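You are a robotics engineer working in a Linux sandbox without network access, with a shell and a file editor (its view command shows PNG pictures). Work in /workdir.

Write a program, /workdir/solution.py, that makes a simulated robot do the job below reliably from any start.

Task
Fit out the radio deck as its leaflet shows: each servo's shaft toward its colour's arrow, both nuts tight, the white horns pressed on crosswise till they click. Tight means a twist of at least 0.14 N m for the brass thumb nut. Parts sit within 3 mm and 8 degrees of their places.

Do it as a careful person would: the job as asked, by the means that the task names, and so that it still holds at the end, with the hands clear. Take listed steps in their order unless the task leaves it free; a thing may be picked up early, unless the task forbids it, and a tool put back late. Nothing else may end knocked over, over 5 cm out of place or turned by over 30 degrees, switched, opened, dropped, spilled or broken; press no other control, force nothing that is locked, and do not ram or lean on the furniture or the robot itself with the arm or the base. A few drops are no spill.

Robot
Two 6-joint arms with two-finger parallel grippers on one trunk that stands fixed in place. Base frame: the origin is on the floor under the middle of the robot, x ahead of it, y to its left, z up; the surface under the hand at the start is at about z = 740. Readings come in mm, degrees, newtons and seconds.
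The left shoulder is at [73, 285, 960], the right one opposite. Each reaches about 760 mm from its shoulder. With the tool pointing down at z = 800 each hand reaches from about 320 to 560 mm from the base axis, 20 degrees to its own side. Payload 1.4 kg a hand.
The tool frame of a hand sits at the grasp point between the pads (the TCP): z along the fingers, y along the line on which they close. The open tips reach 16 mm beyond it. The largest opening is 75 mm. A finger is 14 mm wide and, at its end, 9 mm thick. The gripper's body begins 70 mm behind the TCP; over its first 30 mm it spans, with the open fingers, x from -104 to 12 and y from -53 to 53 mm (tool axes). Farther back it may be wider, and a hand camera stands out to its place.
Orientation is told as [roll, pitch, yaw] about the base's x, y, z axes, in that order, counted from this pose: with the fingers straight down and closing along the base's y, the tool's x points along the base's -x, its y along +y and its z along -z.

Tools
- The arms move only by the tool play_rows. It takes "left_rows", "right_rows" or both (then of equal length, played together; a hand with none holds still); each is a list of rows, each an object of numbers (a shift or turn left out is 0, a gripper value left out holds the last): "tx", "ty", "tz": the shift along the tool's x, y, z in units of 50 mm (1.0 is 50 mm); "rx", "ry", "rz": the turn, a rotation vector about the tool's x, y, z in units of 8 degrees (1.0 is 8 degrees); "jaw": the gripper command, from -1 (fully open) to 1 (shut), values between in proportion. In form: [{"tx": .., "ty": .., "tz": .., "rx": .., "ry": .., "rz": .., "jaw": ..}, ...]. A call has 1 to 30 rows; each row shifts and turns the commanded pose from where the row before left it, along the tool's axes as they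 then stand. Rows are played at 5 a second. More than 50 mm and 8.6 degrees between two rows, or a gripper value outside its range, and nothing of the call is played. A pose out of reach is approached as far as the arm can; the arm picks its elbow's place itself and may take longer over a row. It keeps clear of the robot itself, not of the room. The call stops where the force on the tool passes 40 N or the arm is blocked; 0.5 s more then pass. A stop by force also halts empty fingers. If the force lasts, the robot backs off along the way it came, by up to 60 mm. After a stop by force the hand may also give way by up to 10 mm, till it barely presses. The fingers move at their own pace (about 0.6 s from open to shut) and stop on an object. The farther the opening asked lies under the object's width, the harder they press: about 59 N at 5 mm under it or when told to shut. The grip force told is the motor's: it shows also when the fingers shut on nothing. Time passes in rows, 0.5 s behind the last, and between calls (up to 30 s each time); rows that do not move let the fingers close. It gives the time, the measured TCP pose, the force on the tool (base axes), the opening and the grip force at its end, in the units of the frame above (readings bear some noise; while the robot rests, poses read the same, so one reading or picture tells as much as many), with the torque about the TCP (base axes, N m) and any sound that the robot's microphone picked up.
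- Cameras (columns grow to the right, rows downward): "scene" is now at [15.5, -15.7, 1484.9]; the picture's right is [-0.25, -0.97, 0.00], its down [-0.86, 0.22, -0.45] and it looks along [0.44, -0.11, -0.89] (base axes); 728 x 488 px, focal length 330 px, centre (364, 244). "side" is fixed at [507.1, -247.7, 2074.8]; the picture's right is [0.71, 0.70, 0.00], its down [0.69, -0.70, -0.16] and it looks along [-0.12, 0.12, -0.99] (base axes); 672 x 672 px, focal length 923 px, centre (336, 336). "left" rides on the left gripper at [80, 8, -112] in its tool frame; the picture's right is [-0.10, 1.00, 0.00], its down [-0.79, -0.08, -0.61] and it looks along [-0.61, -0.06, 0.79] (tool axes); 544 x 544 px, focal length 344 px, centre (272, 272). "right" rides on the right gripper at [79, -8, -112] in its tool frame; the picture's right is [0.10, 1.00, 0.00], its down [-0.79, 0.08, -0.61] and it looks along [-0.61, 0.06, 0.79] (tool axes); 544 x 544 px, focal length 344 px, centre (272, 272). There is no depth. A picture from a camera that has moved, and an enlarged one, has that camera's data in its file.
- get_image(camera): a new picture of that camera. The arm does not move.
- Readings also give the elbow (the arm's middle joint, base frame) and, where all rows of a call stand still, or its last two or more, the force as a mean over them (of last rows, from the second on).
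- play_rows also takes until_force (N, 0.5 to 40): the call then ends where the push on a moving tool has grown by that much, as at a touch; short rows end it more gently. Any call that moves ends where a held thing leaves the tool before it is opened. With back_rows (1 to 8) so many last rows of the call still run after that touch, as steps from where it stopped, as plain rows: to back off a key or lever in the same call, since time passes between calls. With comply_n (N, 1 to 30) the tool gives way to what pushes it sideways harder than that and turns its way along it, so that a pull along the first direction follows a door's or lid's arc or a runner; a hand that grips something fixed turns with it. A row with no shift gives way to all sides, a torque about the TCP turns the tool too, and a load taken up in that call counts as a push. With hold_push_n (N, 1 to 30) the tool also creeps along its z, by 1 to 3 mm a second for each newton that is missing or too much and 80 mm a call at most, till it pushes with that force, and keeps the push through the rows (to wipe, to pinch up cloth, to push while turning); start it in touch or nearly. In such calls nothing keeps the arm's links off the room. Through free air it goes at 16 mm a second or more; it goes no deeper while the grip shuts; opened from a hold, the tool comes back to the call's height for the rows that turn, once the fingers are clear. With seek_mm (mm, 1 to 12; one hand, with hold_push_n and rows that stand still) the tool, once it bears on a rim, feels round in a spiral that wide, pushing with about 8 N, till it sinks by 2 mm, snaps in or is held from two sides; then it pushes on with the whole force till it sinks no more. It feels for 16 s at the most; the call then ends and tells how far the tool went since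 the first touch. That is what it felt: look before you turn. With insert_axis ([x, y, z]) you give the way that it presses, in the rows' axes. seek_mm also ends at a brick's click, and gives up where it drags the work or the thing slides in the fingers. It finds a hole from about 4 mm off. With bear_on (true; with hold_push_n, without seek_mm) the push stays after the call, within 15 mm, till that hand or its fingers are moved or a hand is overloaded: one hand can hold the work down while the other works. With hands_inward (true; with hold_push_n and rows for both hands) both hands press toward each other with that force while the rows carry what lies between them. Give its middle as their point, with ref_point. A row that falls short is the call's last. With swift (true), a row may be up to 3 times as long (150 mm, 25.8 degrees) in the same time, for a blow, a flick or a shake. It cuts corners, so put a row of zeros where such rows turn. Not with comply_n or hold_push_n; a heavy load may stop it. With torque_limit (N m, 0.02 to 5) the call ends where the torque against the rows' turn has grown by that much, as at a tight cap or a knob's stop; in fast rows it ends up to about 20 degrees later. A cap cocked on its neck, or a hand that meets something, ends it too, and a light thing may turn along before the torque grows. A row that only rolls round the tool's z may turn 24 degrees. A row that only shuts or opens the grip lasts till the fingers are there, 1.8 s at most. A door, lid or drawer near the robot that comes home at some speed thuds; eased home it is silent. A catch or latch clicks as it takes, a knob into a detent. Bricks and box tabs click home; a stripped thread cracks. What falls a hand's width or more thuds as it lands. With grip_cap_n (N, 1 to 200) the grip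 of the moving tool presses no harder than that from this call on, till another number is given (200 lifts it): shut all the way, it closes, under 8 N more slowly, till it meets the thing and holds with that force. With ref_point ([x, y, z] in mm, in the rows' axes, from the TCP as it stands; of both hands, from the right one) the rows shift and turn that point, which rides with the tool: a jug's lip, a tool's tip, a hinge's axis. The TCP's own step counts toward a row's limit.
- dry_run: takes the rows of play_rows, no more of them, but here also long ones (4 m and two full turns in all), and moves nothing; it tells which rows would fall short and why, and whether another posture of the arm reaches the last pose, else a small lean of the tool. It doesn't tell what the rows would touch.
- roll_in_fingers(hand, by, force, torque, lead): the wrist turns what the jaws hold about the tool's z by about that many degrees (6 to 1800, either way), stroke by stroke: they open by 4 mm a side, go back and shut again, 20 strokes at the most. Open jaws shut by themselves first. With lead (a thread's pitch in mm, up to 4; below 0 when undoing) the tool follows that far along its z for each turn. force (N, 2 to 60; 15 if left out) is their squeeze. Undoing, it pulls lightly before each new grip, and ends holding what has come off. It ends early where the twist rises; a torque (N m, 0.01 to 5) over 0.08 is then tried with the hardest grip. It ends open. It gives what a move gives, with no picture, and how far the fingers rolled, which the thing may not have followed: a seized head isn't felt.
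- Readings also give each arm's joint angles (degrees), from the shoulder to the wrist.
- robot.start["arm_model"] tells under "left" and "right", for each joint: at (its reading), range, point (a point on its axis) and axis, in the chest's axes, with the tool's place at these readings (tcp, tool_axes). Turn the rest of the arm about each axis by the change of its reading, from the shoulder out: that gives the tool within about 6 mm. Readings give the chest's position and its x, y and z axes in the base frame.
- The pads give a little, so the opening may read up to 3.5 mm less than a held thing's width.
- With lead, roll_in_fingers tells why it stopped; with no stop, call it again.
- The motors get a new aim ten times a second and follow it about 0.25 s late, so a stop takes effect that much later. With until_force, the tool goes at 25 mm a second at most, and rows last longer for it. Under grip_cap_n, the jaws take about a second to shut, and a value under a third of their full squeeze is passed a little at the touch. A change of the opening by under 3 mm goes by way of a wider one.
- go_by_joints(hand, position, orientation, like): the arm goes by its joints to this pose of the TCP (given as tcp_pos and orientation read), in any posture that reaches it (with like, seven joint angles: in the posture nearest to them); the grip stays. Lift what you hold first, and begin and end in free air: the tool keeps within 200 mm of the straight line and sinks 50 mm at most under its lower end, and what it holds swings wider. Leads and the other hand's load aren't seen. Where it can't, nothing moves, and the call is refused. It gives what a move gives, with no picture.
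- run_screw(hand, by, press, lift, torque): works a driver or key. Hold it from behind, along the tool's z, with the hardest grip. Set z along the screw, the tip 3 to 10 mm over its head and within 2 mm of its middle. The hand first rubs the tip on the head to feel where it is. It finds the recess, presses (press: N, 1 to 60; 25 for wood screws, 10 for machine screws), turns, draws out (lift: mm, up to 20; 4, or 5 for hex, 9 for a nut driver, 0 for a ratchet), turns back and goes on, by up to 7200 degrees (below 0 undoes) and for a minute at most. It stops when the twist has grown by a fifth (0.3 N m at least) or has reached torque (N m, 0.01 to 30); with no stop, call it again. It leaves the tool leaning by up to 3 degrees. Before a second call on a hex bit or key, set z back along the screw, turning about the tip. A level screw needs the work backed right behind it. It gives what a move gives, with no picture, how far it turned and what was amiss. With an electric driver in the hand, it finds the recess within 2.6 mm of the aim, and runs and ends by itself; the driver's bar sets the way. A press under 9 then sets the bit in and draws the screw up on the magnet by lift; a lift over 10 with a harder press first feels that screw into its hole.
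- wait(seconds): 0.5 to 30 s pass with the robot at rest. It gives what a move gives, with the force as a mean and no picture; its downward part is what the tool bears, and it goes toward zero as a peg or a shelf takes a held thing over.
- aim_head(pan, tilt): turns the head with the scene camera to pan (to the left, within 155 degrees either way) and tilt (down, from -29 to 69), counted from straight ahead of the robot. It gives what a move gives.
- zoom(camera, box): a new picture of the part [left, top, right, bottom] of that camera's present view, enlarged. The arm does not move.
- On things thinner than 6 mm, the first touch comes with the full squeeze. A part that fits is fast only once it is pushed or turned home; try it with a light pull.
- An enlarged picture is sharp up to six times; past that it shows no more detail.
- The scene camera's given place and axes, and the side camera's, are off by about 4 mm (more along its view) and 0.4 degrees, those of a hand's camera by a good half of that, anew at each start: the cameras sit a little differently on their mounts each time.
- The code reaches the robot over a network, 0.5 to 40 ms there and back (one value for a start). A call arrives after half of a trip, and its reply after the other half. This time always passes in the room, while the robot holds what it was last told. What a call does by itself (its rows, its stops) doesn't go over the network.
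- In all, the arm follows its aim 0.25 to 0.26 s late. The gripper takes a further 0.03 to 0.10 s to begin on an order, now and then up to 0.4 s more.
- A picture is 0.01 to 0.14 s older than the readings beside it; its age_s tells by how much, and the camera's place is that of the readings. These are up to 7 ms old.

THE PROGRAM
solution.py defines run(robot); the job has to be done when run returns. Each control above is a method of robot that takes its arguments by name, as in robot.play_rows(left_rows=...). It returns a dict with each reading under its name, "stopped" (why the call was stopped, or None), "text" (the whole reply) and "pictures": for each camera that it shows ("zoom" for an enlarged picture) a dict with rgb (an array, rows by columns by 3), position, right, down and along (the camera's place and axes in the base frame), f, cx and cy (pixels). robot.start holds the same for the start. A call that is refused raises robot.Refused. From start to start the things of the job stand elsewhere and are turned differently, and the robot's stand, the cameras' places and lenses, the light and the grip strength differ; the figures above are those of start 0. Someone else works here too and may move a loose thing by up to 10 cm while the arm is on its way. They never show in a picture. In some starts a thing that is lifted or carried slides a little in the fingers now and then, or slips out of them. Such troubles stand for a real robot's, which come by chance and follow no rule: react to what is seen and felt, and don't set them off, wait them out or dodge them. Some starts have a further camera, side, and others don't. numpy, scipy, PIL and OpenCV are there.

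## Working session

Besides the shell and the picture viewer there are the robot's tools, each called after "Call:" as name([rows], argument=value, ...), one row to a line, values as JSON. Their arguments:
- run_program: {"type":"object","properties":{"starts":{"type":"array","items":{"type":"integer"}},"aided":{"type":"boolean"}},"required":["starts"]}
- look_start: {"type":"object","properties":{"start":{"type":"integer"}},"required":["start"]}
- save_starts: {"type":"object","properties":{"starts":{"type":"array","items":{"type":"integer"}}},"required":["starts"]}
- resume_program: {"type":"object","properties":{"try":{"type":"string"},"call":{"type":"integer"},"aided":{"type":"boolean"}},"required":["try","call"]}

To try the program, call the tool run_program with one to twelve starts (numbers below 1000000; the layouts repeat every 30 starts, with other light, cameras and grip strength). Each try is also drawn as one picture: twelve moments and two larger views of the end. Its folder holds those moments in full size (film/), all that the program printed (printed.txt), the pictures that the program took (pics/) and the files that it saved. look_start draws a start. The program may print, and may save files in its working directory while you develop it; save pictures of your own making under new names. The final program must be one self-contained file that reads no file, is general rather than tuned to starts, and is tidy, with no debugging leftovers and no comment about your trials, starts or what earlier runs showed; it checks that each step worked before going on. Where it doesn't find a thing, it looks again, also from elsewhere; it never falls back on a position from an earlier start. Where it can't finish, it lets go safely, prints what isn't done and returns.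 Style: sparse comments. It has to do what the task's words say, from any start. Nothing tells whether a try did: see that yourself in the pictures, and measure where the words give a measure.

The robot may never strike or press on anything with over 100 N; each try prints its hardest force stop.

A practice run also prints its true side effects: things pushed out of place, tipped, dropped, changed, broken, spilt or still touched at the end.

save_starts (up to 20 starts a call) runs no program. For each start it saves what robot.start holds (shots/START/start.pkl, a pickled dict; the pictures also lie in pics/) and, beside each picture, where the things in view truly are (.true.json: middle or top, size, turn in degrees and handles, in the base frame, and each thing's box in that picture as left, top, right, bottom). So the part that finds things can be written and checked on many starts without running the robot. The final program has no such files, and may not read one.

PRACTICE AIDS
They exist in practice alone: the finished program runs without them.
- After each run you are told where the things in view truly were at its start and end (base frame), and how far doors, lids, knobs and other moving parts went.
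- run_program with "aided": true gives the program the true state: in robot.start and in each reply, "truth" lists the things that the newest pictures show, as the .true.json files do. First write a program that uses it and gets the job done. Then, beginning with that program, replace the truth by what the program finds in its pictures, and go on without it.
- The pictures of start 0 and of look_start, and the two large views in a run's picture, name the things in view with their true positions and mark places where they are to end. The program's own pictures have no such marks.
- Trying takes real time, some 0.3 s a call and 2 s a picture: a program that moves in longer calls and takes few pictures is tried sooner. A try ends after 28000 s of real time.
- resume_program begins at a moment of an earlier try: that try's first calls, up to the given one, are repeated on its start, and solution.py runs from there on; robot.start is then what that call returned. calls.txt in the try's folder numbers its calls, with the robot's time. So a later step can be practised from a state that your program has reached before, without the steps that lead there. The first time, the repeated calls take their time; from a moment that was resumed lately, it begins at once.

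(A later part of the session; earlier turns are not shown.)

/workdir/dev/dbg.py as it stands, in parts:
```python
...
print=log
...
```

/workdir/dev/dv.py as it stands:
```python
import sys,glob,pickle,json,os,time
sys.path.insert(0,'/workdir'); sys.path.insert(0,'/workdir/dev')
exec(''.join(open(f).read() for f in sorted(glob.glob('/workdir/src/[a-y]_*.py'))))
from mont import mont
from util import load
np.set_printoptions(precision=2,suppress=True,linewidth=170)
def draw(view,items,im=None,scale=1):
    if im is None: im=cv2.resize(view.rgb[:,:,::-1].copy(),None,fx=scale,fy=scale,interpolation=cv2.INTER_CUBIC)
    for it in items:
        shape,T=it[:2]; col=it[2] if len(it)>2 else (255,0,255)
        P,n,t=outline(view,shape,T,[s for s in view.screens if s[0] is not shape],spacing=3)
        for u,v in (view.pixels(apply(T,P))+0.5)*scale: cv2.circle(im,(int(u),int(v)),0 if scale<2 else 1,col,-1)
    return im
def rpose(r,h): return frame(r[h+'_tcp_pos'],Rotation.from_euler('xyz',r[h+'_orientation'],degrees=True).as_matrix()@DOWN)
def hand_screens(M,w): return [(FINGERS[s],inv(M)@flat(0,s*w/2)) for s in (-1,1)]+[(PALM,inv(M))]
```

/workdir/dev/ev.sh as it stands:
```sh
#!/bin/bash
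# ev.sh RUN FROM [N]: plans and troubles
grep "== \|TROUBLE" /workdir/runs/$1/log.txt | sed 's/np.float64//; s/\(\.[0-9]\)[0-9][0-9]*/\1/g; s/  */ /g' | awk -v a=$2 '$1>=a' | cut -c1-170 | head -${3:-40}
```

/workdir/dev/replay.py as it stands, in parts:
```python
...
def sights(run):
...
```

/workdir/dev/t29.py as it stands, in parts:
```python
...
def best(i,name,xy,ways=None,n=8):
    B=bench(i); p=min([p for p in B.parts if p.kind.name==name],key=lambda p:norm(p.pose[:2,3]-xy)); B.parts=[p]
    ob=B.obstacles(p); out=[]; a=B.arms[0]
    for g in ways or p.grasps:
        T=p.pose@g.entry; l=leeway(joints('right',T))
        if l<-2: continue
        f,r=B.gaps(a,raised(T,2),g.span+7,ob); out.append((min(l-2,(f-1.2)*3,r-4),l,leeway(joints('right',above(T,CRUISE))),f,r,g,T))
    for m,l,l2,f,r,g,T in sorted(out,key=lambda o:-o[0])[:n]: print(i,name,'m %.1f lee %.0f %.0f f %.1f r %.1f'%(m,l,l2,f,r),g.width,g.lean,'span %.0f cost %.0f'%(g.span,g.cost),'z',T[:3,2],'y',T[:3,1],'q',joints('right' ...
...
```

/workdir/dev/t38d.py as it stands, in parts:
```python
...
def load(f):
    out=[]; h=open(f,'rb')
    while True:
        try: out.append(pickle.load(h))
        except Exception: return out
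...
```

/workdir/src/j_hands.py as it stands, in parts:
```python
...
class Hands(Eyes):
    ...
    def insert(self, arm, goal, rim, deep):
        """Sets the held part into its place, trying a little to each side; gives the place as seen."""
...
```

Call:
run_program(starts=[183,184,186,188,191,193,195,197,199,201,203,209])

```text
start 183: the program ran to its end; ended at 1264 s after 814 calls; force stops 0; side effects: none; picture: runs/036_start183/film.png
truly, at the start (base frame, mm): plywood deck middle [270.0, -184.0, 781.0], turned -90.0 degrees; red servo middle [429.0, -228.0, 763.0], turned -91.0 degrees; yellow servo middle [279.0, -374.0, 763.0], turned -123.0 degrees; green servo middle [368.0, -11.0, 763.0], turned -108.0 degrees; blue radio battery middle [190.0, -377.0, 752.0], turned 63.0 degrees; grey receiver middle [307.0, -432.0, 752.0], turned 20.0 degrees; black clamp strap middle [429.0, -288.0, 747.0], turned -94.0 degrees; white servo horn middle [492.0, -386.0, 745.0], turned -14.0 degrees; white servo horn middle [492.0, -433.0, 745.0], turned -101.0 degrees; white servo horn middle [395.0, -127.0, 745.0], turned -54.0 degrees; brass thumb nut middle [418.0, -371.0, 745.0], turned 161.0 degrees; brass thumb nut middle [450.0, -426.0, 745.0], turned -62.0 degrees; red nose cone middle [300.0, 190.0, 871.0], turned -90.0 degrees; broken black propeller middle [300.0, 200.0, 843.0], turned -90.0 degrees; orange propeller middle [465.0, 180.0, 771.0], turned -90.0 degrees; propeller holder middle [465.0, 180.0, 759.0], turned -90.0 degrees
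truly, at the end (base frame, mm): plywood deck middle [270.0, -184.0, 781.0], turned -90.0 degrees; red servo middle [271.0, -113.0, 781.0], turned -91.0 degrees; yellow servo middle [270.0, -154.0, 781.0], turned 89.0 degrees; green servo middle [270.0, -197.0, 781.0], turned -91.0 degrees; blue radio battery middle [250.0, -252.0, 796.0], turned 89.0 degrees; grey receiver middle [288.0, -252.0, 796.0], turned 89.0 degrees; black clamp strap middle [270.0, -253.0, 815.0], turned -91.0 degrees; white servo horn middle [260.0, -154.0, 804.0], turned 90.0 degrees; white servo horn middle [281.0, -113.0, 804.0], turned 90.0 degrees; white servo horn middle [280.0, -197.0, 804.0], turned -90.0 degrees; brass thumb nut middle [317.0, -253.0, 819.0], turned -168.0 degrees; brass thumb nut middle [221.0, -252.0, 819.0], turned -156.0 degrees; red nose cone middle [300.0, 190.0, 871.0], turned -90.0 degrees; broken black propeller middle [300.0, 200.0, 843.0], turned -90.0 degrees
t 2213 143 receiver is not where it was|183 right arm was stopped on its way|814 The radio deck is fitted out.

start 184: the program ran to its end; ended at 1386 s after 914 calls; force stops 0; side effects: none; picture: runs/036_start184/film.png
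truly, at the start (base frame, mm): plywood deck middle [375.0, -179.0, 781.0], turned 88.0 degrees; red servo middle [583.0, 38.0, 763.0], turned 18.0 degrees; yellow servo middle [377.0, 30.0, 763.0], turned -171.0 degrees; green servo middle [507.0, -187.0, 763.0], turned 31.0 degrees; blue radio battery middle [440.0, -368.0, 752.0], turned 25.0 degrees; grey receiver middle [566.0, -410.0, 752.0], turned 23.0 degrees; black clamp strap middle [555.0, -264.0, 747.0], turned -68.0 degrees; white servo horn middle [498.0, 67.0, 745.0], turned -154.0 degrees; white servo horn middle [556.0, -268.0, 759.0], turned 125.0 degrees; white servo horn middle [578.0, -343.0, 745.0], turned -113.0 degrees; brass thumb nut middle [515.0, -353.0, 745.0], turned -136.0 degrees; brass thumb nut middle [350.0, -346.0, 745.0], turned 71.0 degrees; red nose cone middle [400.0, 240.0, 871.0], turned -90.0 degrees; broken black propeller middle [400.0, 250.0, 843.0], turned -90.0 degrees; horn holder middle [590.0, -100.0, 748.0], turned -90.0 degrees; orange propeller middle [565.0, 230.0, 771.0], turned -90.0 degrees
truly, at the end (base frame, mm): plywood deck middle [375.0, -178.0, 781.0], turned 88.0 degrees; red servo middle [373.0, -251.0, 781.0], turned 88.0 degrees; yellow servo middle [373.0, -208.0, 781.0], turned -92.0 degrees; green servo middle [375.0, -167.0, 781.0], turned 88.0 degrees; blue radio battery middle [396.0, -111.0, 796.0], turned 87.0 degrees; grey receiver middle [358.0, -109.0, 796.0], turned -92.0 degrees; black clamp strap middle [377.0, -109.0, 815.0], turned -92.0 degrees; white servo horn middle [363.0, -250.0, 804.0], turned 88.0 degrees; white servo horn middle [365.0, -166.0, 804.0], turned 88.0 degrees; white servo horn middle [383.0, -208.0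, 804.0], turned -94.0 degrees; brass thumb nut middle [425.0, -112.0, 819.0], turned 92.0 degrees; brass thumb nut middle [329.0, -109.0, 819.0], turned 144.0 degrees
t 2401 235 battery is not where it was|914 The radio deck is fitted out.

start 186: the program ran to its end; ended at 3482 s after 3539 calls; force stops 0; side effects: servo green is still touched; picture: runs/036_start186/film.png
truly, at the start (base frame, mm): plywood deck middle [425.0, -170.0, 781.0], turned -90.0 degrees; red servo middle [462.0, 75.0, 763.0], turned -164.0 degrees; yellow servo middle [498.0, -14.0, 763.0], turned 73.0 degrees; green servo middle [613.0, 45.0, 763.0], turned 137.0 degrees; blue radio battery middle [320.0, -188.0, 752.0], turned -76.0 degrees; grey receiver middle [636.0, -392.0, 752.0], turned -140.0 degrees; black clamp strap middle [574.0, -236.0, 747.0], turned -82.0 degrees; white servo horn middle [563.0, -112.0, 745.0], turned 1.0 degrees; white servo horn middle [524.0, -242.0, 751.0], turned 90.0 degrees; white servo horn middle [523.0, -296.0, 745.0], turned -141.0 degrees; brass thumb nut middle [569.0, -394.0, 745.0], turned 29.0 degrees; brass thumb nut middle [453.0, -324.0, 745.0], turned -75.0 degrees; red nose cone middle [450.0, 240.0, 871.0], turned -90.0 degrees; broken black propeller middle [450.0, 250.0, 843.0], turned -90.0 degrees; horn holder middle [640.0, -100.0, 748.0], turned -90.0 degrees; orange propeller middle [615.0, 230.0, 771.0], turned -90.0 degrees
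truly, at the end (base frame, mm): plywood deck middle [425.0, -170.0, 781.0], turned -90.0 degrees; red servo middle [462.0, 75.0, 763.0], turned -164.0 degrees; yellow servo middle [498.0, -14.0, 763.0], turned 73.0 degrees; green servo middle [390.0, 25.0, 775.0], turned -1.0 degrees; blue radio battery middle [320.0, -188.0, 752.0], turned -76.0 degrees; grey receiver middle [636.0, -392.0, 752.0], turned -140.0 degrees; black clamp strap middle [574.0, -236.0, 747.0], turned -82.0 degrees; white servo horn middle [563.0, -112.0, 745.0], turned 1.0 degrees; white servo horn middle [524.0, -242.0, 751.0], turned 90.0 degrees; white servo horn middle [523.0, -296.0, 745.0], turned -141.0 degrees; brass thumb nut middle [569.0, -394.0, 745.0], turned 29.0 degrees; brass thumb nut middle [453.0, -324.0, 745.0], turned -75.0 degrees; broken black propeller middle [450.0, 250.0, 843.0], turned -90.0 degrees; red nose cone middle [450.0, 240.0, 871.0], turned -90.0 degrees; horn holder middle [640.0, -100.0, 748.0], turned -90.0 degrees; orange propeller middle [615.0, 230.0, 771.0], turned -90.0 degrees
Stopped: CUT OFF
t 5200 be brought to hand|2530 green servo could not be brought to hand|2757 green servo could not be brought to hand|2982 green servo could not be brought to hand|3200 green servo could not be brought to hand|3417 green servo could not be brought to hand|3539 Stopped: CUT OFF

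start 188: the program ran to its end; ended at 1636 s after 1019 calls; force stops 1, the hardest at 40 N; side effects: none; picture: runs/036_start188/film.png
truly, at the start (base frame, mm): plywood deck middle [312.0, -142.0, 781.0], turned -92.0 degrees; red servo middle [463.0, -174.0, 763.0], turned -19.0 degrees; yellow servo middle [469.0, -50.0, 763.0], turned -98.0 degrees; green servo middle [361.0, 30.0, 763.0], turned -51.0 degrees; blue radio battery middle [319.0, -339.0, 752.0], turned 73.0 degrees; grey receiver middle [506.0, -368.0, 752.0], turned 89.0 degrees; black clamp strap middle [495.0, -239.0, 747.0], turned -100.0 degrees; white servo horn middle [400.0, -294.0, 745.0], turned -71.0 degrees; white servo horn middle [423.0, -247.0, 746.0], turned 132.0 degrees; white servo horn middle [443.0, 40.0, 745.0], turned -12.0 degrees; brass thumb nut middle [448.0, -314.0, 745.0], turned -11.0 degrees; brass thumb nut middle [418.0, -415.0, 745.0], turned 8.0 degrees; red nose cone middle [350.0, 240.0, 871.0], turned -90.0 degrees; broken black propeller middle [350.0, 250.0, 843.0], turned -90.0 degrees; orange propeller middle [515.0, 230.0, 771.0], turned -90.0 degrees; propeller holder middle [515.0, 230.0, 759.0], turned -90.0 degrees
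truly, at the end (base frame, mm): plywood deck middle [312.0, -142.0, 781.0], turned -92.0 degrees; red servo middle [315.0, -70.0, 781.0], turned -92.0 degrees; yellow servo middle [314.0, -112.0, 781.0], turned 88.0 degrees; green servo middle [313.0, -154.0, 781.0], turned -92.0 degrees; blue radio battery middle [292.0, -210.0, 796.0], turned 88.0 degrees; grey receiver middle [329.0, -210.0, 796.0], turned 88.0 degrees; black clamp strap middle [311.0, -211.0, 815.0], turned -92.0 degrees; white servo horn middle [322.0, -154.0, 804.0], turned -92.0 degrees; white servo horn middle [325.0, -70.0, 804.0], turned -91.0 degrees; white servo horn middle [304.0, -112.0, 804.0], turned -93.0 degrees; brass thumb nut middle [358.0, -212.0, 819.0], turned 15.0 degrees; brass thumb nut middle [262.0, -209.0, 819.0], turned -152.0 degrees; red nose cone middle [350.0, 240.0, 871.0], turned -90.0 degrees
t 2821 827 TROUBLE there is less room at the horn than it seemed|839 fingers did not close on the horn|845 horn is not where it was|889 fingers did not close on the horn|897 horn is not where it was|1019 The radio deck is fitted out.

start 191: the program ran to its end; ended at 1293 s after 898 calls; force stops 0; side effects: none; picture: runs/036_start191/film.png
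truly, at the start (base frame, mm): plywood deck middle [276.0, -30.0, 781.0], turned -93.0 degrees; red servo middle [403.0, 33.0, 763.0], turned 143.0 degrees; yellow servo middle [377.0, -263.0, 763.0], turned 173.0 degrees; green servo middle [244.0, -364.0, 763.0], turned -145.0 degrees; blue radio battery middle [348.0, -343.0, 752.0], turned -32.0 degrees; grey receiver middle [329.0, -458.0, 752.0], turned -33.0 degrees; black clamp strap middle [235.0, -243.0, 747.0], turned -113.0 degrees; white servo horn middle [322.0, -248.0, 745.0], turned -117.0 degrees; white servo horn middle [483.0, -460.0, 745.0], turned 30.0 degrees; white servo horn middle [475.0, -322.0, 745.0], turned 97.0 degrees; brass thumb nut middle [390.0, -199.0, 745.0], turned 110.0 degrees; brass thumb nut middle [433.0, -388.0, 745.0], turned 163.0 degrees; red nose cone middle [300.0, 190.0, 871.0], turned -90.0 degrees; broken black propeller middle [300.0, 200.0, 843.0], turned -90.0 degrees; horn holder middle [490.0, -150.0, 748.0], turned -90.0 degrees; orange propeller middle [465.0, 180.0, 771.0], turned -90.0 degrees
truly, at the end (base frame, mm): plywood deck middle [276.0, -30.0, 781.0], turned -94.0 degrees; red servo middle [280.0, 42.0, 781.0], turned -94.0 degrees; yellow servo middle [278.0, 0.0, 781.0], turned 87.0 degrees; green servo middle [275.0, -42.0, 781.0], turned -94.0 degrees; blue radio battery middle [253.0, -96.0, 796.0], turned -93.0 degrees; grey receiver middle [290.0, -99.0, 796.0], turned 86.0 degrees; black clamp strap middle [272.0, -98.0, 815.0], turned -94.0 degrees; white servo horn middle [285.0, -43.0, 804.0], turned -95.0 degrees; white servo horn middle [290.0, 42.0, 804.0], turned 87.0 degrees; white servo horn middle [268.0, 1.0, 804.0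], turned 87.0 degrees; brass thumb nut middle [319.0, -101.0, 819.0], turned 141.0 degrees; brass thumb nut middle [224.0, -95.0, 819.0], turned 149.0 degrees
t 2195 830 fingers do not get down beside the horn|844 horn is not in the fingers as it was|898 The radio deck is fitted out.

start 193: the program ran to its end; ended at 1602 s after 1132 calls; force stops 0; side effects: none; picture: runs/036_start193/film.png
truly, at the start (base frame, mm): plywood deck middle [442.0, -77.0, 781.0], turned 81.0 degrees; red servo middle [440.0, -355.0, 763.0], turned -171.0 degrees; yellow servo middle [598.0, -247.0, 763.0], turned -71.0 degrees; green servo middle [525.0, -246.0, 763.0], turned -127.0 degrees; blue radio battery middle [407.0, -241.0, 752.0], turned 27.0 degrees; grey receiver middle [371.0, -313.0, 752.0], turned 131.0 degrees; black clamp strap middle [581.0, -389.0, 747.0], turned 98.0 degrees; white servo horn middle [627.0, -323.0, 745.0], turned -122.0 degrees; white servo horn middle [544.0, -332.0, 745.0], turned 73.0 degrees; white servo horn middle [517.0, 88.0, 745.0], turned -117.0 degrees; brass thumb nut middle [343.0, -416.0, 745.0], turned -21.0 degrees; brass thumb nut middle [330.0, -245.0, 745.0], turned 122.0 degrees; red nose cone middle [450.0, 240.0, 871.0], turned -90.0 degrees; broken black propeller middle [450.0, 250.0, 843.0], turned -90.0 degrees; horn holder middle [640.0, -100.0, 748.0], turned -90.0 degrees; orange propeller middle [615.0, 230.0, 771.0], turned -90.0 degrees
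truly, at the end (base frame, mm): plywood deck middle [443.0, -77.0, 781.0], turned 81.0 degrees; red servo middle [432.0, -149.0, 781.0], turned 81.0 degrees; yellow servo middle [437.0, -107.0, 781.0], turned -100.0 degrees; green servo middle [445.0, -65.0, 781.0], turned 81.0 degrees; blue radio battery middle [472.0, -13.0, 796.0], turned -99.0 degrees; grey receiver middle [434.0, -7.0, 796.0], turned 81.0 degrees; black clamp strap middle [454.0, -9.0, 815.0], turned 81.0 degrees; white servo horn middle [447.0, -109.0, 804.0], turned 81.0 degrees; white servo horn middle [435.0, -64.0, 804.0], turned 80.0 degrees; white servo horn middle [422.0, -147.0, 804.0], turned -98.0 degrees; brass thumb nut middle [501.0, -18.0, 819.0], turned -75.0 degrees; brass thumb nut middle [406.0, -2.0, 819.0], turned -167.0 degrees
t 2735 206 receiver is not where it was|1132 The radio deck is fitted out.

start 195: the program ran to its end; ended at 1515 s after 1069 calls; force stops 0; side effects: none; picture: runs/036_start195/film.png
truly, at the start (base frame, mm): plywood deck middle [307.0, -152.0, 781.0], turned -98.0 degrees; red servo middle [431.0, -153.0, 763.0], turned -94.0 degrees; yellow servo middle [452.0, -51.0, 763.0], turned -90.0 degrees; green servo middle [437.0, -99.0, 763.0], turned -88.0 degrees; blue radio battery middle [321.0, -313.0, 752.0], turned -33.0 degrees; grey receiver middle [242.0, -366.0, 752.0], turned 94.0 degrees; black clamp strap middle [459.0, -319.0, 747.0], turned -29.0 degrees; white servo horn middle [530.0, 48.0, 745.0], turned 78.0 degrees; white servo horn middle [448.0, 17.0, 745.0], turned 3.0 degrees; white servo horn middle [344.0, 96.0, 745.0], turned 162.0 degrees; brass thumb nut middle [474.0, -407.0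, 745.0], turned 92.0 degrees; brass thumb nut middle [525.0, -424.0, 745.0], turned 165.0 degrees; red nose cone middle [350.0, 240.0, 871.0], turned -90.0 degrees; broken black propeller middle [350.0, 250.0, 843.0], turned -90.0 degrees; orange propeller middle [515.0, 230.0, 771.0], turned -90.0 degrees; propeller holder middle [515.0, 230.0, 759.0], turned -90.0 degrees
truly, at the end (base frame, mm): plywood deck middle [307.0, -152.0, 781.0], turned -98.0 degrees; red servo middle [318.0, -81.0, 781.0], turned -98.0 degrees; yellow servo middle [312.0, -122.0, 781.0], turned 82.0 degrees; green servo middle [306.0, -164.0, 781.0], turned -98.0 degrees; blue radio battery middle [280.0, -216.0, 796.0], turned -98.0 degrees; grey receiver middle [318.0, -221.0, 796.0], turned 83.0 degrees; black clamp strap middle [299.0, -220.0, 815.0], turned -98.0 degrees; white servo horn middle [327.0, -82.0, 804.0], turned 82.0 degrees; white servo horn middle [316.0, -165.0, 804.0], turned -96.0 degrees; white servo horn middle [302.0, -120.0, 804.0], turned 84.0 degrees; brass thumb nut middle [346.0, -226.0, 819.0], turned 39.0 degrees; brass thumb nut middle [251.0, -213.0, 819.0], turned -33.0 degrees; red nose cone middle [350.0, 240.0, 871.0], turned -90.0 degrees
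t 2568 225 right arm was stopped on its way|1069 The radio deck is fitted out.

start 197: the program ran to its end; ended at 1475 s after 1004 calls; force stops 0; side effects: none; picture: runs/036_start197/film.png
truly, at the start (base frame, mm): plywood deck middle [475.0, -320.0, 781.0], turned -90.0 degrees; red servo middle [648.0, -490.0, 763.0], turned 145.0 degrees; yellow servo middle [689.0, -97.0, 763.0], turned -122.0 degrees; green servo middle [370.0, -393.0, 763.0], turned -174.0 degrees; blue radio battery middle [423.0, -488.0, 752.0], turned 95.0 degrees; grey receiver middle [526.0, -487.0, 752.0], turned 127.0 degrees; black clamp strap middle [480.0, -69.0, 747.0], turned 159.0 degrees; white servo horn middle [614.0, -226.0, 745.0], turned -87.0 degrees; white servo horn middle [590.0, -298.0, 745.0], turned -56.0 degrees; white servo horn middle [531.0, -572.0, 745.0], turned -124.0 degrees; brass thumb nut middle [673.0, -414.0, 745.0], turned -103.0 degrees; brass thumb nut middle [600.0, -404.0, 745.0], turned 92.0 degrees; red nose cone middle [500.0, 90.0, 871.0], turned -90.0 degrees; broken black propeller middle [500.0, 100.0, 843.0], turned -90.0 degrees; horn holder middle [690.0, -250.0, 748.0], turned -90.0 degrees
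truly, at the end (base frame, mm): plywood deck middle [475.0, -320.0, 781.0], turned -90.0 degrees; red servo middle [476.0, -249.0, 781.0], turned -90.0 degrees; yellow servo middle [475.0, -291.0, 781.0], turned 90.0 degrees; green servo middle [475.0, -333.0, 781.0], turned -90.0 degrees; blue radio battery middle [457.0, -388.0, 796.0], turned 90.0 degrees; grey receiver middle [495.0, -389.0, 796.0], turned 90.0 degrees; black clamp strap middle [476.0, -389.0, 815.0], turned 90.0 degrees; white servo horn middle [465.0, -291.0, 804.0], turned 89.0 degrees; white servo horn middle [485.0, -333.0, 804.0], turned 90.0 degrees; white servo horn middle [486.0, -249.0, 804.0], turned -90.0 degrees; brass thumb nut middle [427.0, -388.0, 819.0], turned 45.0 degrees; brass thumb nut middle [523.0, -388.0, 819.0], turned -83.0 degrees
t 2488 331 nut is not where it was|343 TROUBLE there is less room at the nut than it seemed|1004 The radio deck is fitted out.

start 199: the program ran to its end; ended at 1414 s after 895 calls; force stops 0; side effects: none; picture: runs/036_start199/film.png
truly, at the start (base frame, mm): plywood deck middle [310.0, -126.0, 781.0], turned -80.0 degrees; red servo middle [373.0, -329.0, 763.0], turned -137.0 degrees; yellow servo middle [355.0, 46.0, 763.0], turned 48.0 degrees; green servo middle [452.0, -119.0, 763.0], turned 44.0 degrees; blue radio battery middle [271.0, -354.0, 752.0], turned -120.0 degrees; grey receiver middle [510.0, -362.0, 752.0], turned -130.0 degrees; black clamp strap middle [446.0, -221.0, 747.0], turned -5.0 degrees; white servo horn middle [440.0, 15.0, 745.0], turned 139.0 degrees; white servo horn middle [459.0, -43.0, 745.0], turned 66.0 degrees; white servo horn middle [511.0, -280.0, 745.0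], turned 138.0 degrees; brass thumb nut middle [392.0, -405.0, 745.0], turned 99.0 degrees; brass thumb nut middle [254.0, -422.0, 745.0], turned 130.0 degrees; red nose cone middle [350.0, 240.0, 871.0], turned -90.0 degrees; broken black propeller middle [350.0, 250.0, 843.0], turned -90.0 degrees; horn holder middle [540.0, -100.0, 748.0], turned -90.0 degrees; orange propeller middle [515.0, 230.0, 771.0], turned -90.0 degrees
truly, at the end (base frame, mm): plywood deck middle [310.0, -126.0, 781.0], turned -80.0 degrees; red servo middle [298.0, -55.0, 781.0], turned -80.0 degrees; yellow servo middle [305.0, -96.0, 781.0], turned 100.0 degrees; green servo middle [313.0, -138.0, 781.0], turned -80.0 degrees; blue radio battery middle [304.0, -196.0, 796.0], turned 100.0 degrees; grey receiver middle [342.0, -189.0, 796.0], turned 100.0 degrees; black clamp strap middle [323.0, -193.0, 815.0], turned -80.0 degrees; white servo horn middle [307.0, -53.0, 804.0], turned 102.0 degrees; white servo horn middle [295.0, -98.0, 804.0], turned 100.0 degrees; white servo horn middle [323.0, -136.0, 804.0], turned 101.0 degrees; brass thumb nut middle [370.0, -184.0, 819.0], turned 54.0 degrees; brass thumb nut middle [275.0, -201.0, 819.0], turned 150.0 degrees; red nose cone middle [350.0, 240.0, 871.0], turned -90.0 degrees
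t 2471 466 TROUBLE there is less room at the nut than it seemed|895 The radio deck is fitted out.

start 201: the program ran to its end; ended at 1398 s after 895 calls; force stops 0; side effects: none; picture: runs/036_start201/film.png
truly, at the start (base frame, mm): plywood deck middle [334.0, -245.0, 781.0], turned -89.0 degrees; red servo middle [484.0, -257.0, 763.0], turned -2.0 degrees; yellow servo middle [343.0, -3.0, 763.0], turned -64.0 degrees; green servo middle [418.0, 105.0, 763.0], turned -87.0 degrees; blue radio battery middle [432.0, -409.0, 752.0], turned 7.0 degrees; grey receiver middle [356.0, -438.0, 752.0], turned -33.0 degrees; black clamp strap middle [462.0, -158.0, 747.0], turned 37.0 degrees; white servo horn middle [257.0, -87.0, 745.0], turned 6.0 degrees; white servo horn middle [470.0, -21.0, 745.0], turned -80.0 degrees; white servo horn middle [450.0, -318.0, 745.0], turned 119.0 degrees; brass thumb nut middle [283.0, -463.0, 745.0], turned 101.0 degrees; brass thumb nut middle [553.0, -309.0, 745.0], turned -14.0 degrees; red nose cone middle [350.0, 190.0, 871.0], turned -90.0 degrees; broken black propeller middle [350.0, 200.0, 843.0], turned -90.0 degrees; orange propeller middle [515.0, 180.0, 771.0], turned -90.0 degrees; propeller holder middle [515.0, 180.0, 759.0], turned -90.0 degrees
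truly, at the end (base frame, mm): plywood deck middle [334.0, -245.0, 781.0], turned -89.0 degrees; red servo middle [333.0, -174.0, 781.0], turned -89.0 degrees; yellow servo middle [334.0, -216.0, 781.0], turned 91.0 degrees; green servo middle [335.0, -257.0, 781.0], turned -88.0 degrees; blue radio battery middle [317.0, -314.0, 796.0], turned -89.0 degrees; grey receiver middle [355.0, -313.0, 796.0], turned -89.0 degrees; black clamp strap middle [336.0, -314.0, 815.0], turned -89.0 degrees; white servo horn middle [324.0, -216.0, 804.0], turned -88.0 degrees; white servo horn middle [343.0, -173.0, 804.0], turned -88.0 degrees; white servo horn middle [345.0, -257.0, 804.0], turned 91.0 degrees; brass thumb nut middle [288.0, -315.0, 819.0], turned -33.0 degrees; brass thumb nut middle [384.0, -312.0, 819.0], turned -79.0 degrees; red nose cone middle [350.0, 190.0, 871.0], turned -90.0 degrees
t 2455 895 The radio deck is fitted out.

start 203: the program ran to its end; ended at 1518 s after 1169 calls; force stops 1, the hardest at 40 N; side effects: none; picture: runs/036_start203/film.png
truly, at the start (base frame, mm): plywood deck middle [245.0, -259.0, 781.0], turned -93.0 degrees; red servo middle [353.0, -93.0, 763.0], turned -169.0 degrees; yellow servo middle [376.0, -386.0, 763.0], turned 168.0 degrees; green servo middle [409.0, -38.0, 763.0], turned -6.0 degrees; blue radio battery middle [200.0, -470.0, 752.0], turned -168.0 degrees; grey receiver middle [424.0, -486.0, 752.0], turned 133.0 degrees; black clamp strap middle [392.0, -281.0, 747.0], turned 101.0 degrees; white servo horn middle [398.0, -213.0, 745.0], turned 70.0 degrees; white servo horn middle [365.0, -467.0, 745.0], turned 100.0 degrees; white servo horn middle [420.0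, -342.0, 745.0], turned -66.0 degrees; brass thumb nut middle [248.0, -406.0, 745.0], turned -21.0 degrees; brass thumb nut middle [442.0, -422.0, 745.0], turned 94.0 degrees; red nose cone middle [300.0, 140.0, 871.0], turned -90.0 degrees; broken black propeller middle [300.0, 150.0, 843.0], turned -90.0 degrees; orange propeller middle [465.0, 130.0, 771.0], turned -90.0 degrees; propeller holder middle [465.0, 130.0, 759.0], turned -90.0 degrees
truly, at the end (base frame, mm): plywood deck middle [245.0, -259.0, 781.0], turned -93.0 degrees; red servo middle [248.0, -187.0, 781.0], turned -92.0 degrees; yellow servo middle [247.0, -229.0, 781.0], turned 87.0 degrees; green servo middle [245.0, -271.0, 781.0], turned -93.0 degrees; blue radio battery middle [222.0, -326.0, 796.0], turned -92.0 degrees; grey receiver middle [260.0, -327.0, 796.0], turned 88.0 degrees; black clamp strap middle [242.0, -327.0, 815.0], turned 87.0 degrees; white servo horn middle [237.0, -228.0, 804.0], turned 87.0 degrees; white servo horn middle [258.0, -187.0, 804.0], turned 87.0 degrees; white servo horn middle [255.0, -271.0, 804.0], turned -93.0 degrees; brass thumb nut middle [194.0, -324.0, 820.0], turned 113.0 degrees; brass thumb nut middle [290.0, -329.0, 819.0], turned -99.0 degrees
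t 2730 128 right arm was stopped on its way|288 nut is not where it was|752 fingers did not close on the nut by the battery|1169 The radio deck is fitted out.

start 209: the program ran to its end; ended at 1526 s after 1044 calls; force stops 0; side effects: none; picture: runs/036_start209/film.png
truly, at the start (base frame, mm): plywood deck middle [259.0, -176.0, 781.0], turned -93.0 degrees; red servo middle [427.0, -8.0, 763.0], turned 168.0 degrees; yellow servo middle [347.0, 34.0, 763.0], turned -131.0 degrees; green servo middle [425.0, -351.0, 763.0], turned 66.0 degrees; blue radio battery middle [273.0, -371.0, 752.0], turned 5.0 degrees; grey receiver middle [344.0, -354.0, 752.0], turned 39.0 degrees; black clamp strap middle [445.0, -253.0, 747.0], turned -108.0 degrees; white servo horn middle [500.0, 36.0, 745.0], turned -28.0 degrees; white servo horn middle [496.0, -240.0, 745.0], turned -37.0 degrees; white servo horn middle [368.0, -231.0, 745.0], turned -26.0 degrees; brass thumb nut middle [226.0, -326.0, 745.0], turned 173.0 degrees; brass thumb nut middle [381.0, -143.0, 745.0], turned 132.0 degrees; red nose cone middle [300.0, 240.0, 871.0], turned -90.0 degrees; broken black propeller middle [300.0, 250.0, 843.0], turned -90.0 degrees; horn holder middle [490.0, -100.0, 748.0], turned -90.0 degrees; orange propeller middle [465.0, 230.0, 771.0], turned -90.0 degrees
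truly, at the end (base frame, mm): plywood deck middle [259.0, -176.0, 781.0], turned -93.0 degrees; red servo middle [264.0, -104.0, 781.0], turned -93.0 degrees; yellow servo middle [261.0, -146.0, 781.0], turned 87.0 degrees; green servo middle [259.0, -187.0, 781.0], turned -93.0 degrees; blue radio battery middle [236.0, -242.0, 796.0], turned -93.0 degrees; grey receiver middle [275.0, -244.0, 796.0], turned -93.0 degrees; black clamp strap middle [256.0, -244.0, 815.0], turned -93.0 degrees; white servo horn middle [251.0, -146.0, 804.0], turned 86.0 degrees; white servo horn middle [274.0, -104.0, 804.0], turned 87.0 degrees; white servo horn middle [269.0, -188.0, 804.0], turned -92.0 degrees; brass thumb nut middle [208.0, -241.0, 819.0], turned -157.0 degrees; brass thumb nut middle [303.0, -246.0, 819.0], turned 87.0 degrees; red nose cone middle [300.0, 240.0, 871.0], turned -90.0 degrees; broken black propeller middle [300.0, 250.0, 843.0], turned -90.0 degrees
t 2716 1044 The radio deck is fitted out.
```

```bash
cd /workdir; dev/ev.sh 036_start186 0 60 | cut -c1-220; grep -n "== room" -A1 runs/036_start186/log.txt runs/032_start156/log.txt runs/030_start*6/log.txt | cut -c1-260
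```

```text
72 == room [650. -94.9 740. 0. 0. 0. ] [ 431.1 -166.1 740. 0. 0. -89.4] [-0.2 0.2 -0.3 -1.1 -1.6 -0.7 -0. -0.1 0.3 0.5]
72 == plan green servo inf [] [620.8 53.3 740. 0. 0. 136.3]
72 == by relay 109.3
72 == relay green servo right 20 45 False [620.8 53.3 740. 0. 0. 136.3] [398.4 23.5 740. 0. 0. 60. ]
100 == plan green servo inf [] [400.6 23.6 740. 0. -0. 59.7]
100 == by relay 99.0
100 == relay green servo right 20 0 True [400.6 23.6 740. 0. -0. 59.7] [398.4 23.5 740. 0. 0. 0. ]
128 == plan green servo inf [] [397.3 24.1 740. -0. -0. -0. ]
128 == by relay 99.0
128 == relay green servo right 20 0 True [397.3 24.1 740. -0. -0. -0. ] [398.4 23.5 740. 0. 0. 0. ]
154 == plan green servo inf [] [397.3 24.9 740. -0. -0. 0.1]
154 == by relay 99.0
154 == relay green servo right 20 0 True [397.3 24.9 740. -0. -0. 0.1] [398.4 23.5 740. 0. 0. 0. ]
181 == plan green servo inf [] [398.3 25.3 740. -0. 0. 0.3]
181 == by relay 99.0
181 == relay green servo right 20 0 True [398.3 25.3 740. -0. 0. 0.3] [398.4 23.5 740. 0. 0. 0. ]
208 == plan green servo inf [] [398.1 23.2 740. -0. -0. -0. ]
208 == by relay 99.0
208 == relay green servo right 20 0 True [398.1 23.2 740. -0. -0. -0. ] [398.4 23.5 740. 0. 0. 0. ]
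234 == plan green servo inf [] [398.5 23.8 740. -0. 0. -0. ]
234 == by relay 99.0
234 == relay green servo right 20 0 True [398.5 23.8 740. -0. 0. -0. ] [398.4 23.5 740. 0. 0. 0. ]
259 == plan green servo inf [] [399. 24.6 740. -0. 0. 0.1]
259 == by relay 99.0
259 == relay green servo right 20 0 True [399. 24.6 740. -0. 0. 0.1] [398.4 23.5 740. 0. 0. 0. ]
288 TROUBLE the green servo could not be brought to hand
290 == plan green servo inf [] [399.3 26.1 740. -0. 0. -0. ]
290 == by relay 99.0
290 == relay green servo right 20 0 True [399.3 26.1 740. -0. 0. -0. ] [398.4 23.5 740. 0. 0. 0. ]
315 == plan green servo inf [] [398.1 23.8 740. -0. -0. -0. ]
315 == by relay 99.0
315 == relay green servo right 20 0 True [398.1 23.8 740. -0. -0. -0. ] [398.4 23.5 740. 0. 0. 0. ]
339 == plan green servo inf [] [396.9 23.2 740. -0. -0. 0.1]
339 == by relay 99.0
339 == relay green servo right 20 0 True [396.9 23.2 740. -0. -0. 0.1] [398.4 23.5 740. 0. 0. 0. ]
364 == plan green servo inf [] [397.2 24.5 740. -0. -0. 0.1]
364 == by relay 99.0
364 == relay green servo right 20 0 True [397.2 24.5 740. -0. -0. 0.1] [398.4 23.5 740. 0. 0. 0. ]
393 == plan green servo inf [] [397.7 21.3 740. -0. -0. -0. ]
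393 == by relay 99.0
393 == relay green servo right 20 0 True [397.7 21.3 740. -0. -0. -0. ] [398.4 23.5 740. 0. 0. 0. ]
423 == plan green servo inf [] [398.3 24. 740. -0. -0. 0.1]
423 == by relay 99.0
423 == relay green servo right 20 0 True [398.3 24. 740. -0. -0. 0.1] [398.4 23.5 740. 0. 0. 0. ]
447 == plan green servo inf [] [398.1 25. 740. -0. -0. 0.2]
447 == by relay 99.0
447 == relay green servo right 20 0 True [398.1 25. 740. -0. -0. 0.2] [398.4 23.5 740. 0. 0. 0. ]
473 == plan green servo inf [] [398.6 22.9 740. -0. 0. -0. ]
473 == by relay 99.0
473 == relay green servo right 20 0 True [398.6 22.9 740. -0. 0. -0. ] [398.4 23.5 740. 0. 0. 0. ]
500 TROUBLE the green servo could not be brought to hand
502 == plan green servo inf [] [397.3 24.9 740. -0. -0. 0.3]
502 == by relay 99.0
502 == relay green servo right 20 0 True [397.3 24.9 740. -0. -0. 0.3] [398.4 23.5 740. 0. 0. 0. ]
526 == plan green servo inf [] [397.3 24.1 740. -0. 0. 0.1]
526 == by relay 99.0
526 == relay green servo right 20 0 True [397.3 24.1 740. -0. 0. 0.1] [398.4 23.5 740. 0. 0. 0. ]
554 == plan green servo inf [] [398.6 23.6 740. -0. -0. -0.2]
554 == by relay 99.0
554 == relay green servo right 20 0 True [398.6 23.6 740. -0. -0. -0.2] [398.4 23.5 740. 0. 0. 0. ]
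runs/036_start186/log.txt:236:72 == room [650.  -94.9 740.    0.    0.    0. ] [ 431.1 -166.1  740.     0.     0.   -89.4] [-0.2  0.2 -0.3 -1.1 -1.6 -0.7 -0.  -0.1  0.3  0.5]
runs/036_start186/log.txt-237-72 == plan green servo inf [] [620.8  53.3 740.    0.    0.  136.3]
--
runs/032_start156/log.txt:203:73 == room [650.4 -95.2 740.    0.    0.    0. ] [ 431.8 -166.1  740.     0.     0.   -89.5] [-0.2  0.3 -0.3 -1.3 -1.6 -0.7 -0.1 -0.   0.3  0.5]
runs/032_start156/log.txt-204-73 == plan green servo inf [] [620.8  53.5 740.    0.    0.  136.7]
--
runs/030_start6/log.txt:438:95 == room [649.4 -94.9 740.    0.    0.    0. ] [ 430.5 -166.2  740.     0.     0.   -89.4] [-0.2 -0.2  0.  -1.3 -1.6 -0.9  0.2 -0.1  0.3  0.3]
runs/030_start6/log.txt-439-95 == plan green servo inf [] [620.2  53.1 740.   -0.   -0.  136.5]
```

```bash
cd /workdir; sed -n 1,236p runs/036_start186/log.txt | grep -v "play_rows\|go_by" | awk '$2=="sight" && $3!="deck"' | awk '{c=$1; if(!(c in best) || $(NF>9?4:4)+0>best[c]) ; print}' | cut -c1-90 | awk '{k=$1; n[k]++; line[k]=line[k]" | "$3" "$4" "$5} END{for(k in n) print k, line[k]}' | sort -n | cut -c1-260 | sed 's/\[[^|]*//g' | tail -50
```

```text
26  | holder 1.00 
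30  | yellow servo 0.17
31  | yellow servo 0.16
32  | battery 1.00 
33  | receiver 0.41 
34  | receiver 0.35 
35  | strap 0.41 
36  | strap 0.64 | strap 0.60 | strap 0.48 | strap 0.41 | strap 0.36 
37  | nut 0.93 | nut 0.83 
38  | nut 0.94 | nut 0.85 
39  | horn 1.00 | horn 0.99 
40  | horn 0.93 | horn 0.95 
41  | horn 0.43 | horn 0.44 
42  | horn 0.25 | horn 0.26 
46  | receiver 0.31 
47  | strap 0.40 
48  | strap 0.87 | strap 0.34 | strap 0.45 | strap 0.33 | strap 0.44 
49  | horn 0.97 
53  | green servo 0.93
54  | yellow servo 0.92
55  | red servo 0.97
56  | receiver 0.36 
57  | receiver 0.26 | receiver 0.41 
61  | receiver 0.42 
65  | receiver 0.33 | receiver 0.29 
69  | receiver 0.51 | receiver 0.54 | receiver 0.39 | receiver 0.54 | receiver 0.51 | receiver 0.45 | receiver 0.29 | receiver 0.31 | receiver 0.65 | receiver 0.66 | receiver 0.67 | receiver 0.69 | rec
70  | receiver 0.51 | receiver 0.31 | receiver 0.56 | receiver 0.58 | receiver 0.56 | receiver 0.67 | receiver 0.61 | receiver 0.60 | receiver 0.76 | receiver 0.77 | receiver 0.68 | receiver 0.81 | receive
71  | receiver 0.29 | receiver 0.51 | receiver 0.42 | receiver 0.42 | receiver 0.27 | receiver 0.28 | receiver 0.30 | receiver 0.32 | receiver 0.68 | receiver 0.69 | receiver 0.63 | receiver 0.71 | receiver 0
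72  | receiver 0.78 | receiver 0.80 | receiver 0.80 | receiver 0.70 | receiver 0.76 | receiver 0.64 | receiver 0.68 | receiver 0.69 | receiver 0.70 | receiver 0.80 | receiver 0.62 | receiver 0.81 | r
```

```bash
cd /workdir; cat dev/replay.py; python - <<'E'
import sys; sys.path.insert(0,'dev')
import pickle,numpy as np
np.set_printoptions(precision=1,suppress=True,linewidth=200)
f=open('runs/036_start186/sights.pkl','rb'); best={}
while True:
    r=pickle.load(f)
    if r[0]>72: break
    if r[5] not in('deck','holder') and r[-1]>best.get(r[0],(0,))[0]: best[r[0]]=(r[-1],r[5],r[-2][:3,3],r[-2][2,2])
for k,v in best.items(): print(k,'%.2f'%v[0],*v[1:3],'%.2f'%v[3])
E
```

```text
from dv import *
SHAPES={'deck':DECK,'holder':HOLDER,'palm':PALM,'f-1':FINGERS[-1],'f1':FINGERS[1],**{k.name:k.shape for k in KINDS}}
def sights(run):
    f=open(f'/workdir/runs/{run}/sights.pkl','rb')
    while True:
        try: call,pose,fl,c,scr,name,guess,sigma,reach,scr2,a,k,T,found=pickle.load(f)
        except EOFError: return
        rgb=cv2.imread(f'/workdir/runs/{run}/dbg/r{call:03d}.png')[:,:,::-1]
        v=View(dict(rgb=rgb,f=fl,cx=c[0]+.5,cy=c[1]+.5,right=pose[:3,0],down=pose[:3,1],along=pose[:3,2],position=pose[:3,3]),pose,[(SHAPES[n],P) for n,P in scr])
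        yield dict(call=call,view=v,name=name,shape=SHAPES.get(name),guess=guess,sigma=sigma,reach=reach,screens=[(SHAPES.get(n,DECK[1:2]),P) for n,P in scr2],a=a,k=k,T=T,found=found)
30 0.17 yellow servo [ 429.8 -321.8  740. ] 1.00
31 0.16 yellow servo [ 537.6 -383.7  740.4] 1.00
32 1.00 battery [ 326.7 -186.7  738.3] 1.00
33 0.41 receiver [ 511.2 -242.8  744.1] 1.00
34 0.35 receiver [ 510.4 -280.9  740. ] 1.00
35 0.41 strap [ 454.5 -449.9  740.7] 1.00
36 0.64 strap [ 580.4 -234.6  740. ] 1.00
37 0.93 nut [ 460.5 -322.3  739. ] 1.00
38 0.94 nut [ 576.7 -391.8  739.2] 1.00
39 1.00 horn [ 530.2 -294.3  738.8] 1.00
40 0.95 horn [ 526.  -241.4  750.1] 1.00
41 0.44 horn [ 646.6 -392.4  754. ] 1.00
42 0.26 horn [633.6  41.  754.1] 1.00
46 0.31 receiver [ 574.4 -127.9  739.9] 1.00
47 0.40 strap [ 620.5 -447.5  739.8] 1.00
48 0.87 strap [ 580.1 -232.9  739.4] 1.00
49 0.97 horn [ 567.6 -109.7  739.5] 1.00
53 0.93 green servo [620.8  53.3 741.3] 1.00
54 0.92 yellow servo [504.1  -7.2 741.6] 1.00
55 0.97 red servo [467.8  82.4 741.9] 1.00
56 0.36 receiver [649.2  66.4 741. ] 1.00
57 0.41 receiver [605.3 109.3 780. ] 1.00
61 0.42 receiver [649.3  19.1 740.1] 1.00
65 0.33 receiver [480.   49.7 740.3] 1.00
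69 0.73 receiver [ 361.7 -226.3  800.8] 0.04
70 0.83 receiver [ 384.6 -257.1  816.8] -0.99
71 0.81 receiver [ 380.  -279.9  819.7] -0.00
72 0.81 receiver [ 418.8 -171.5  791. ] 0.01
```

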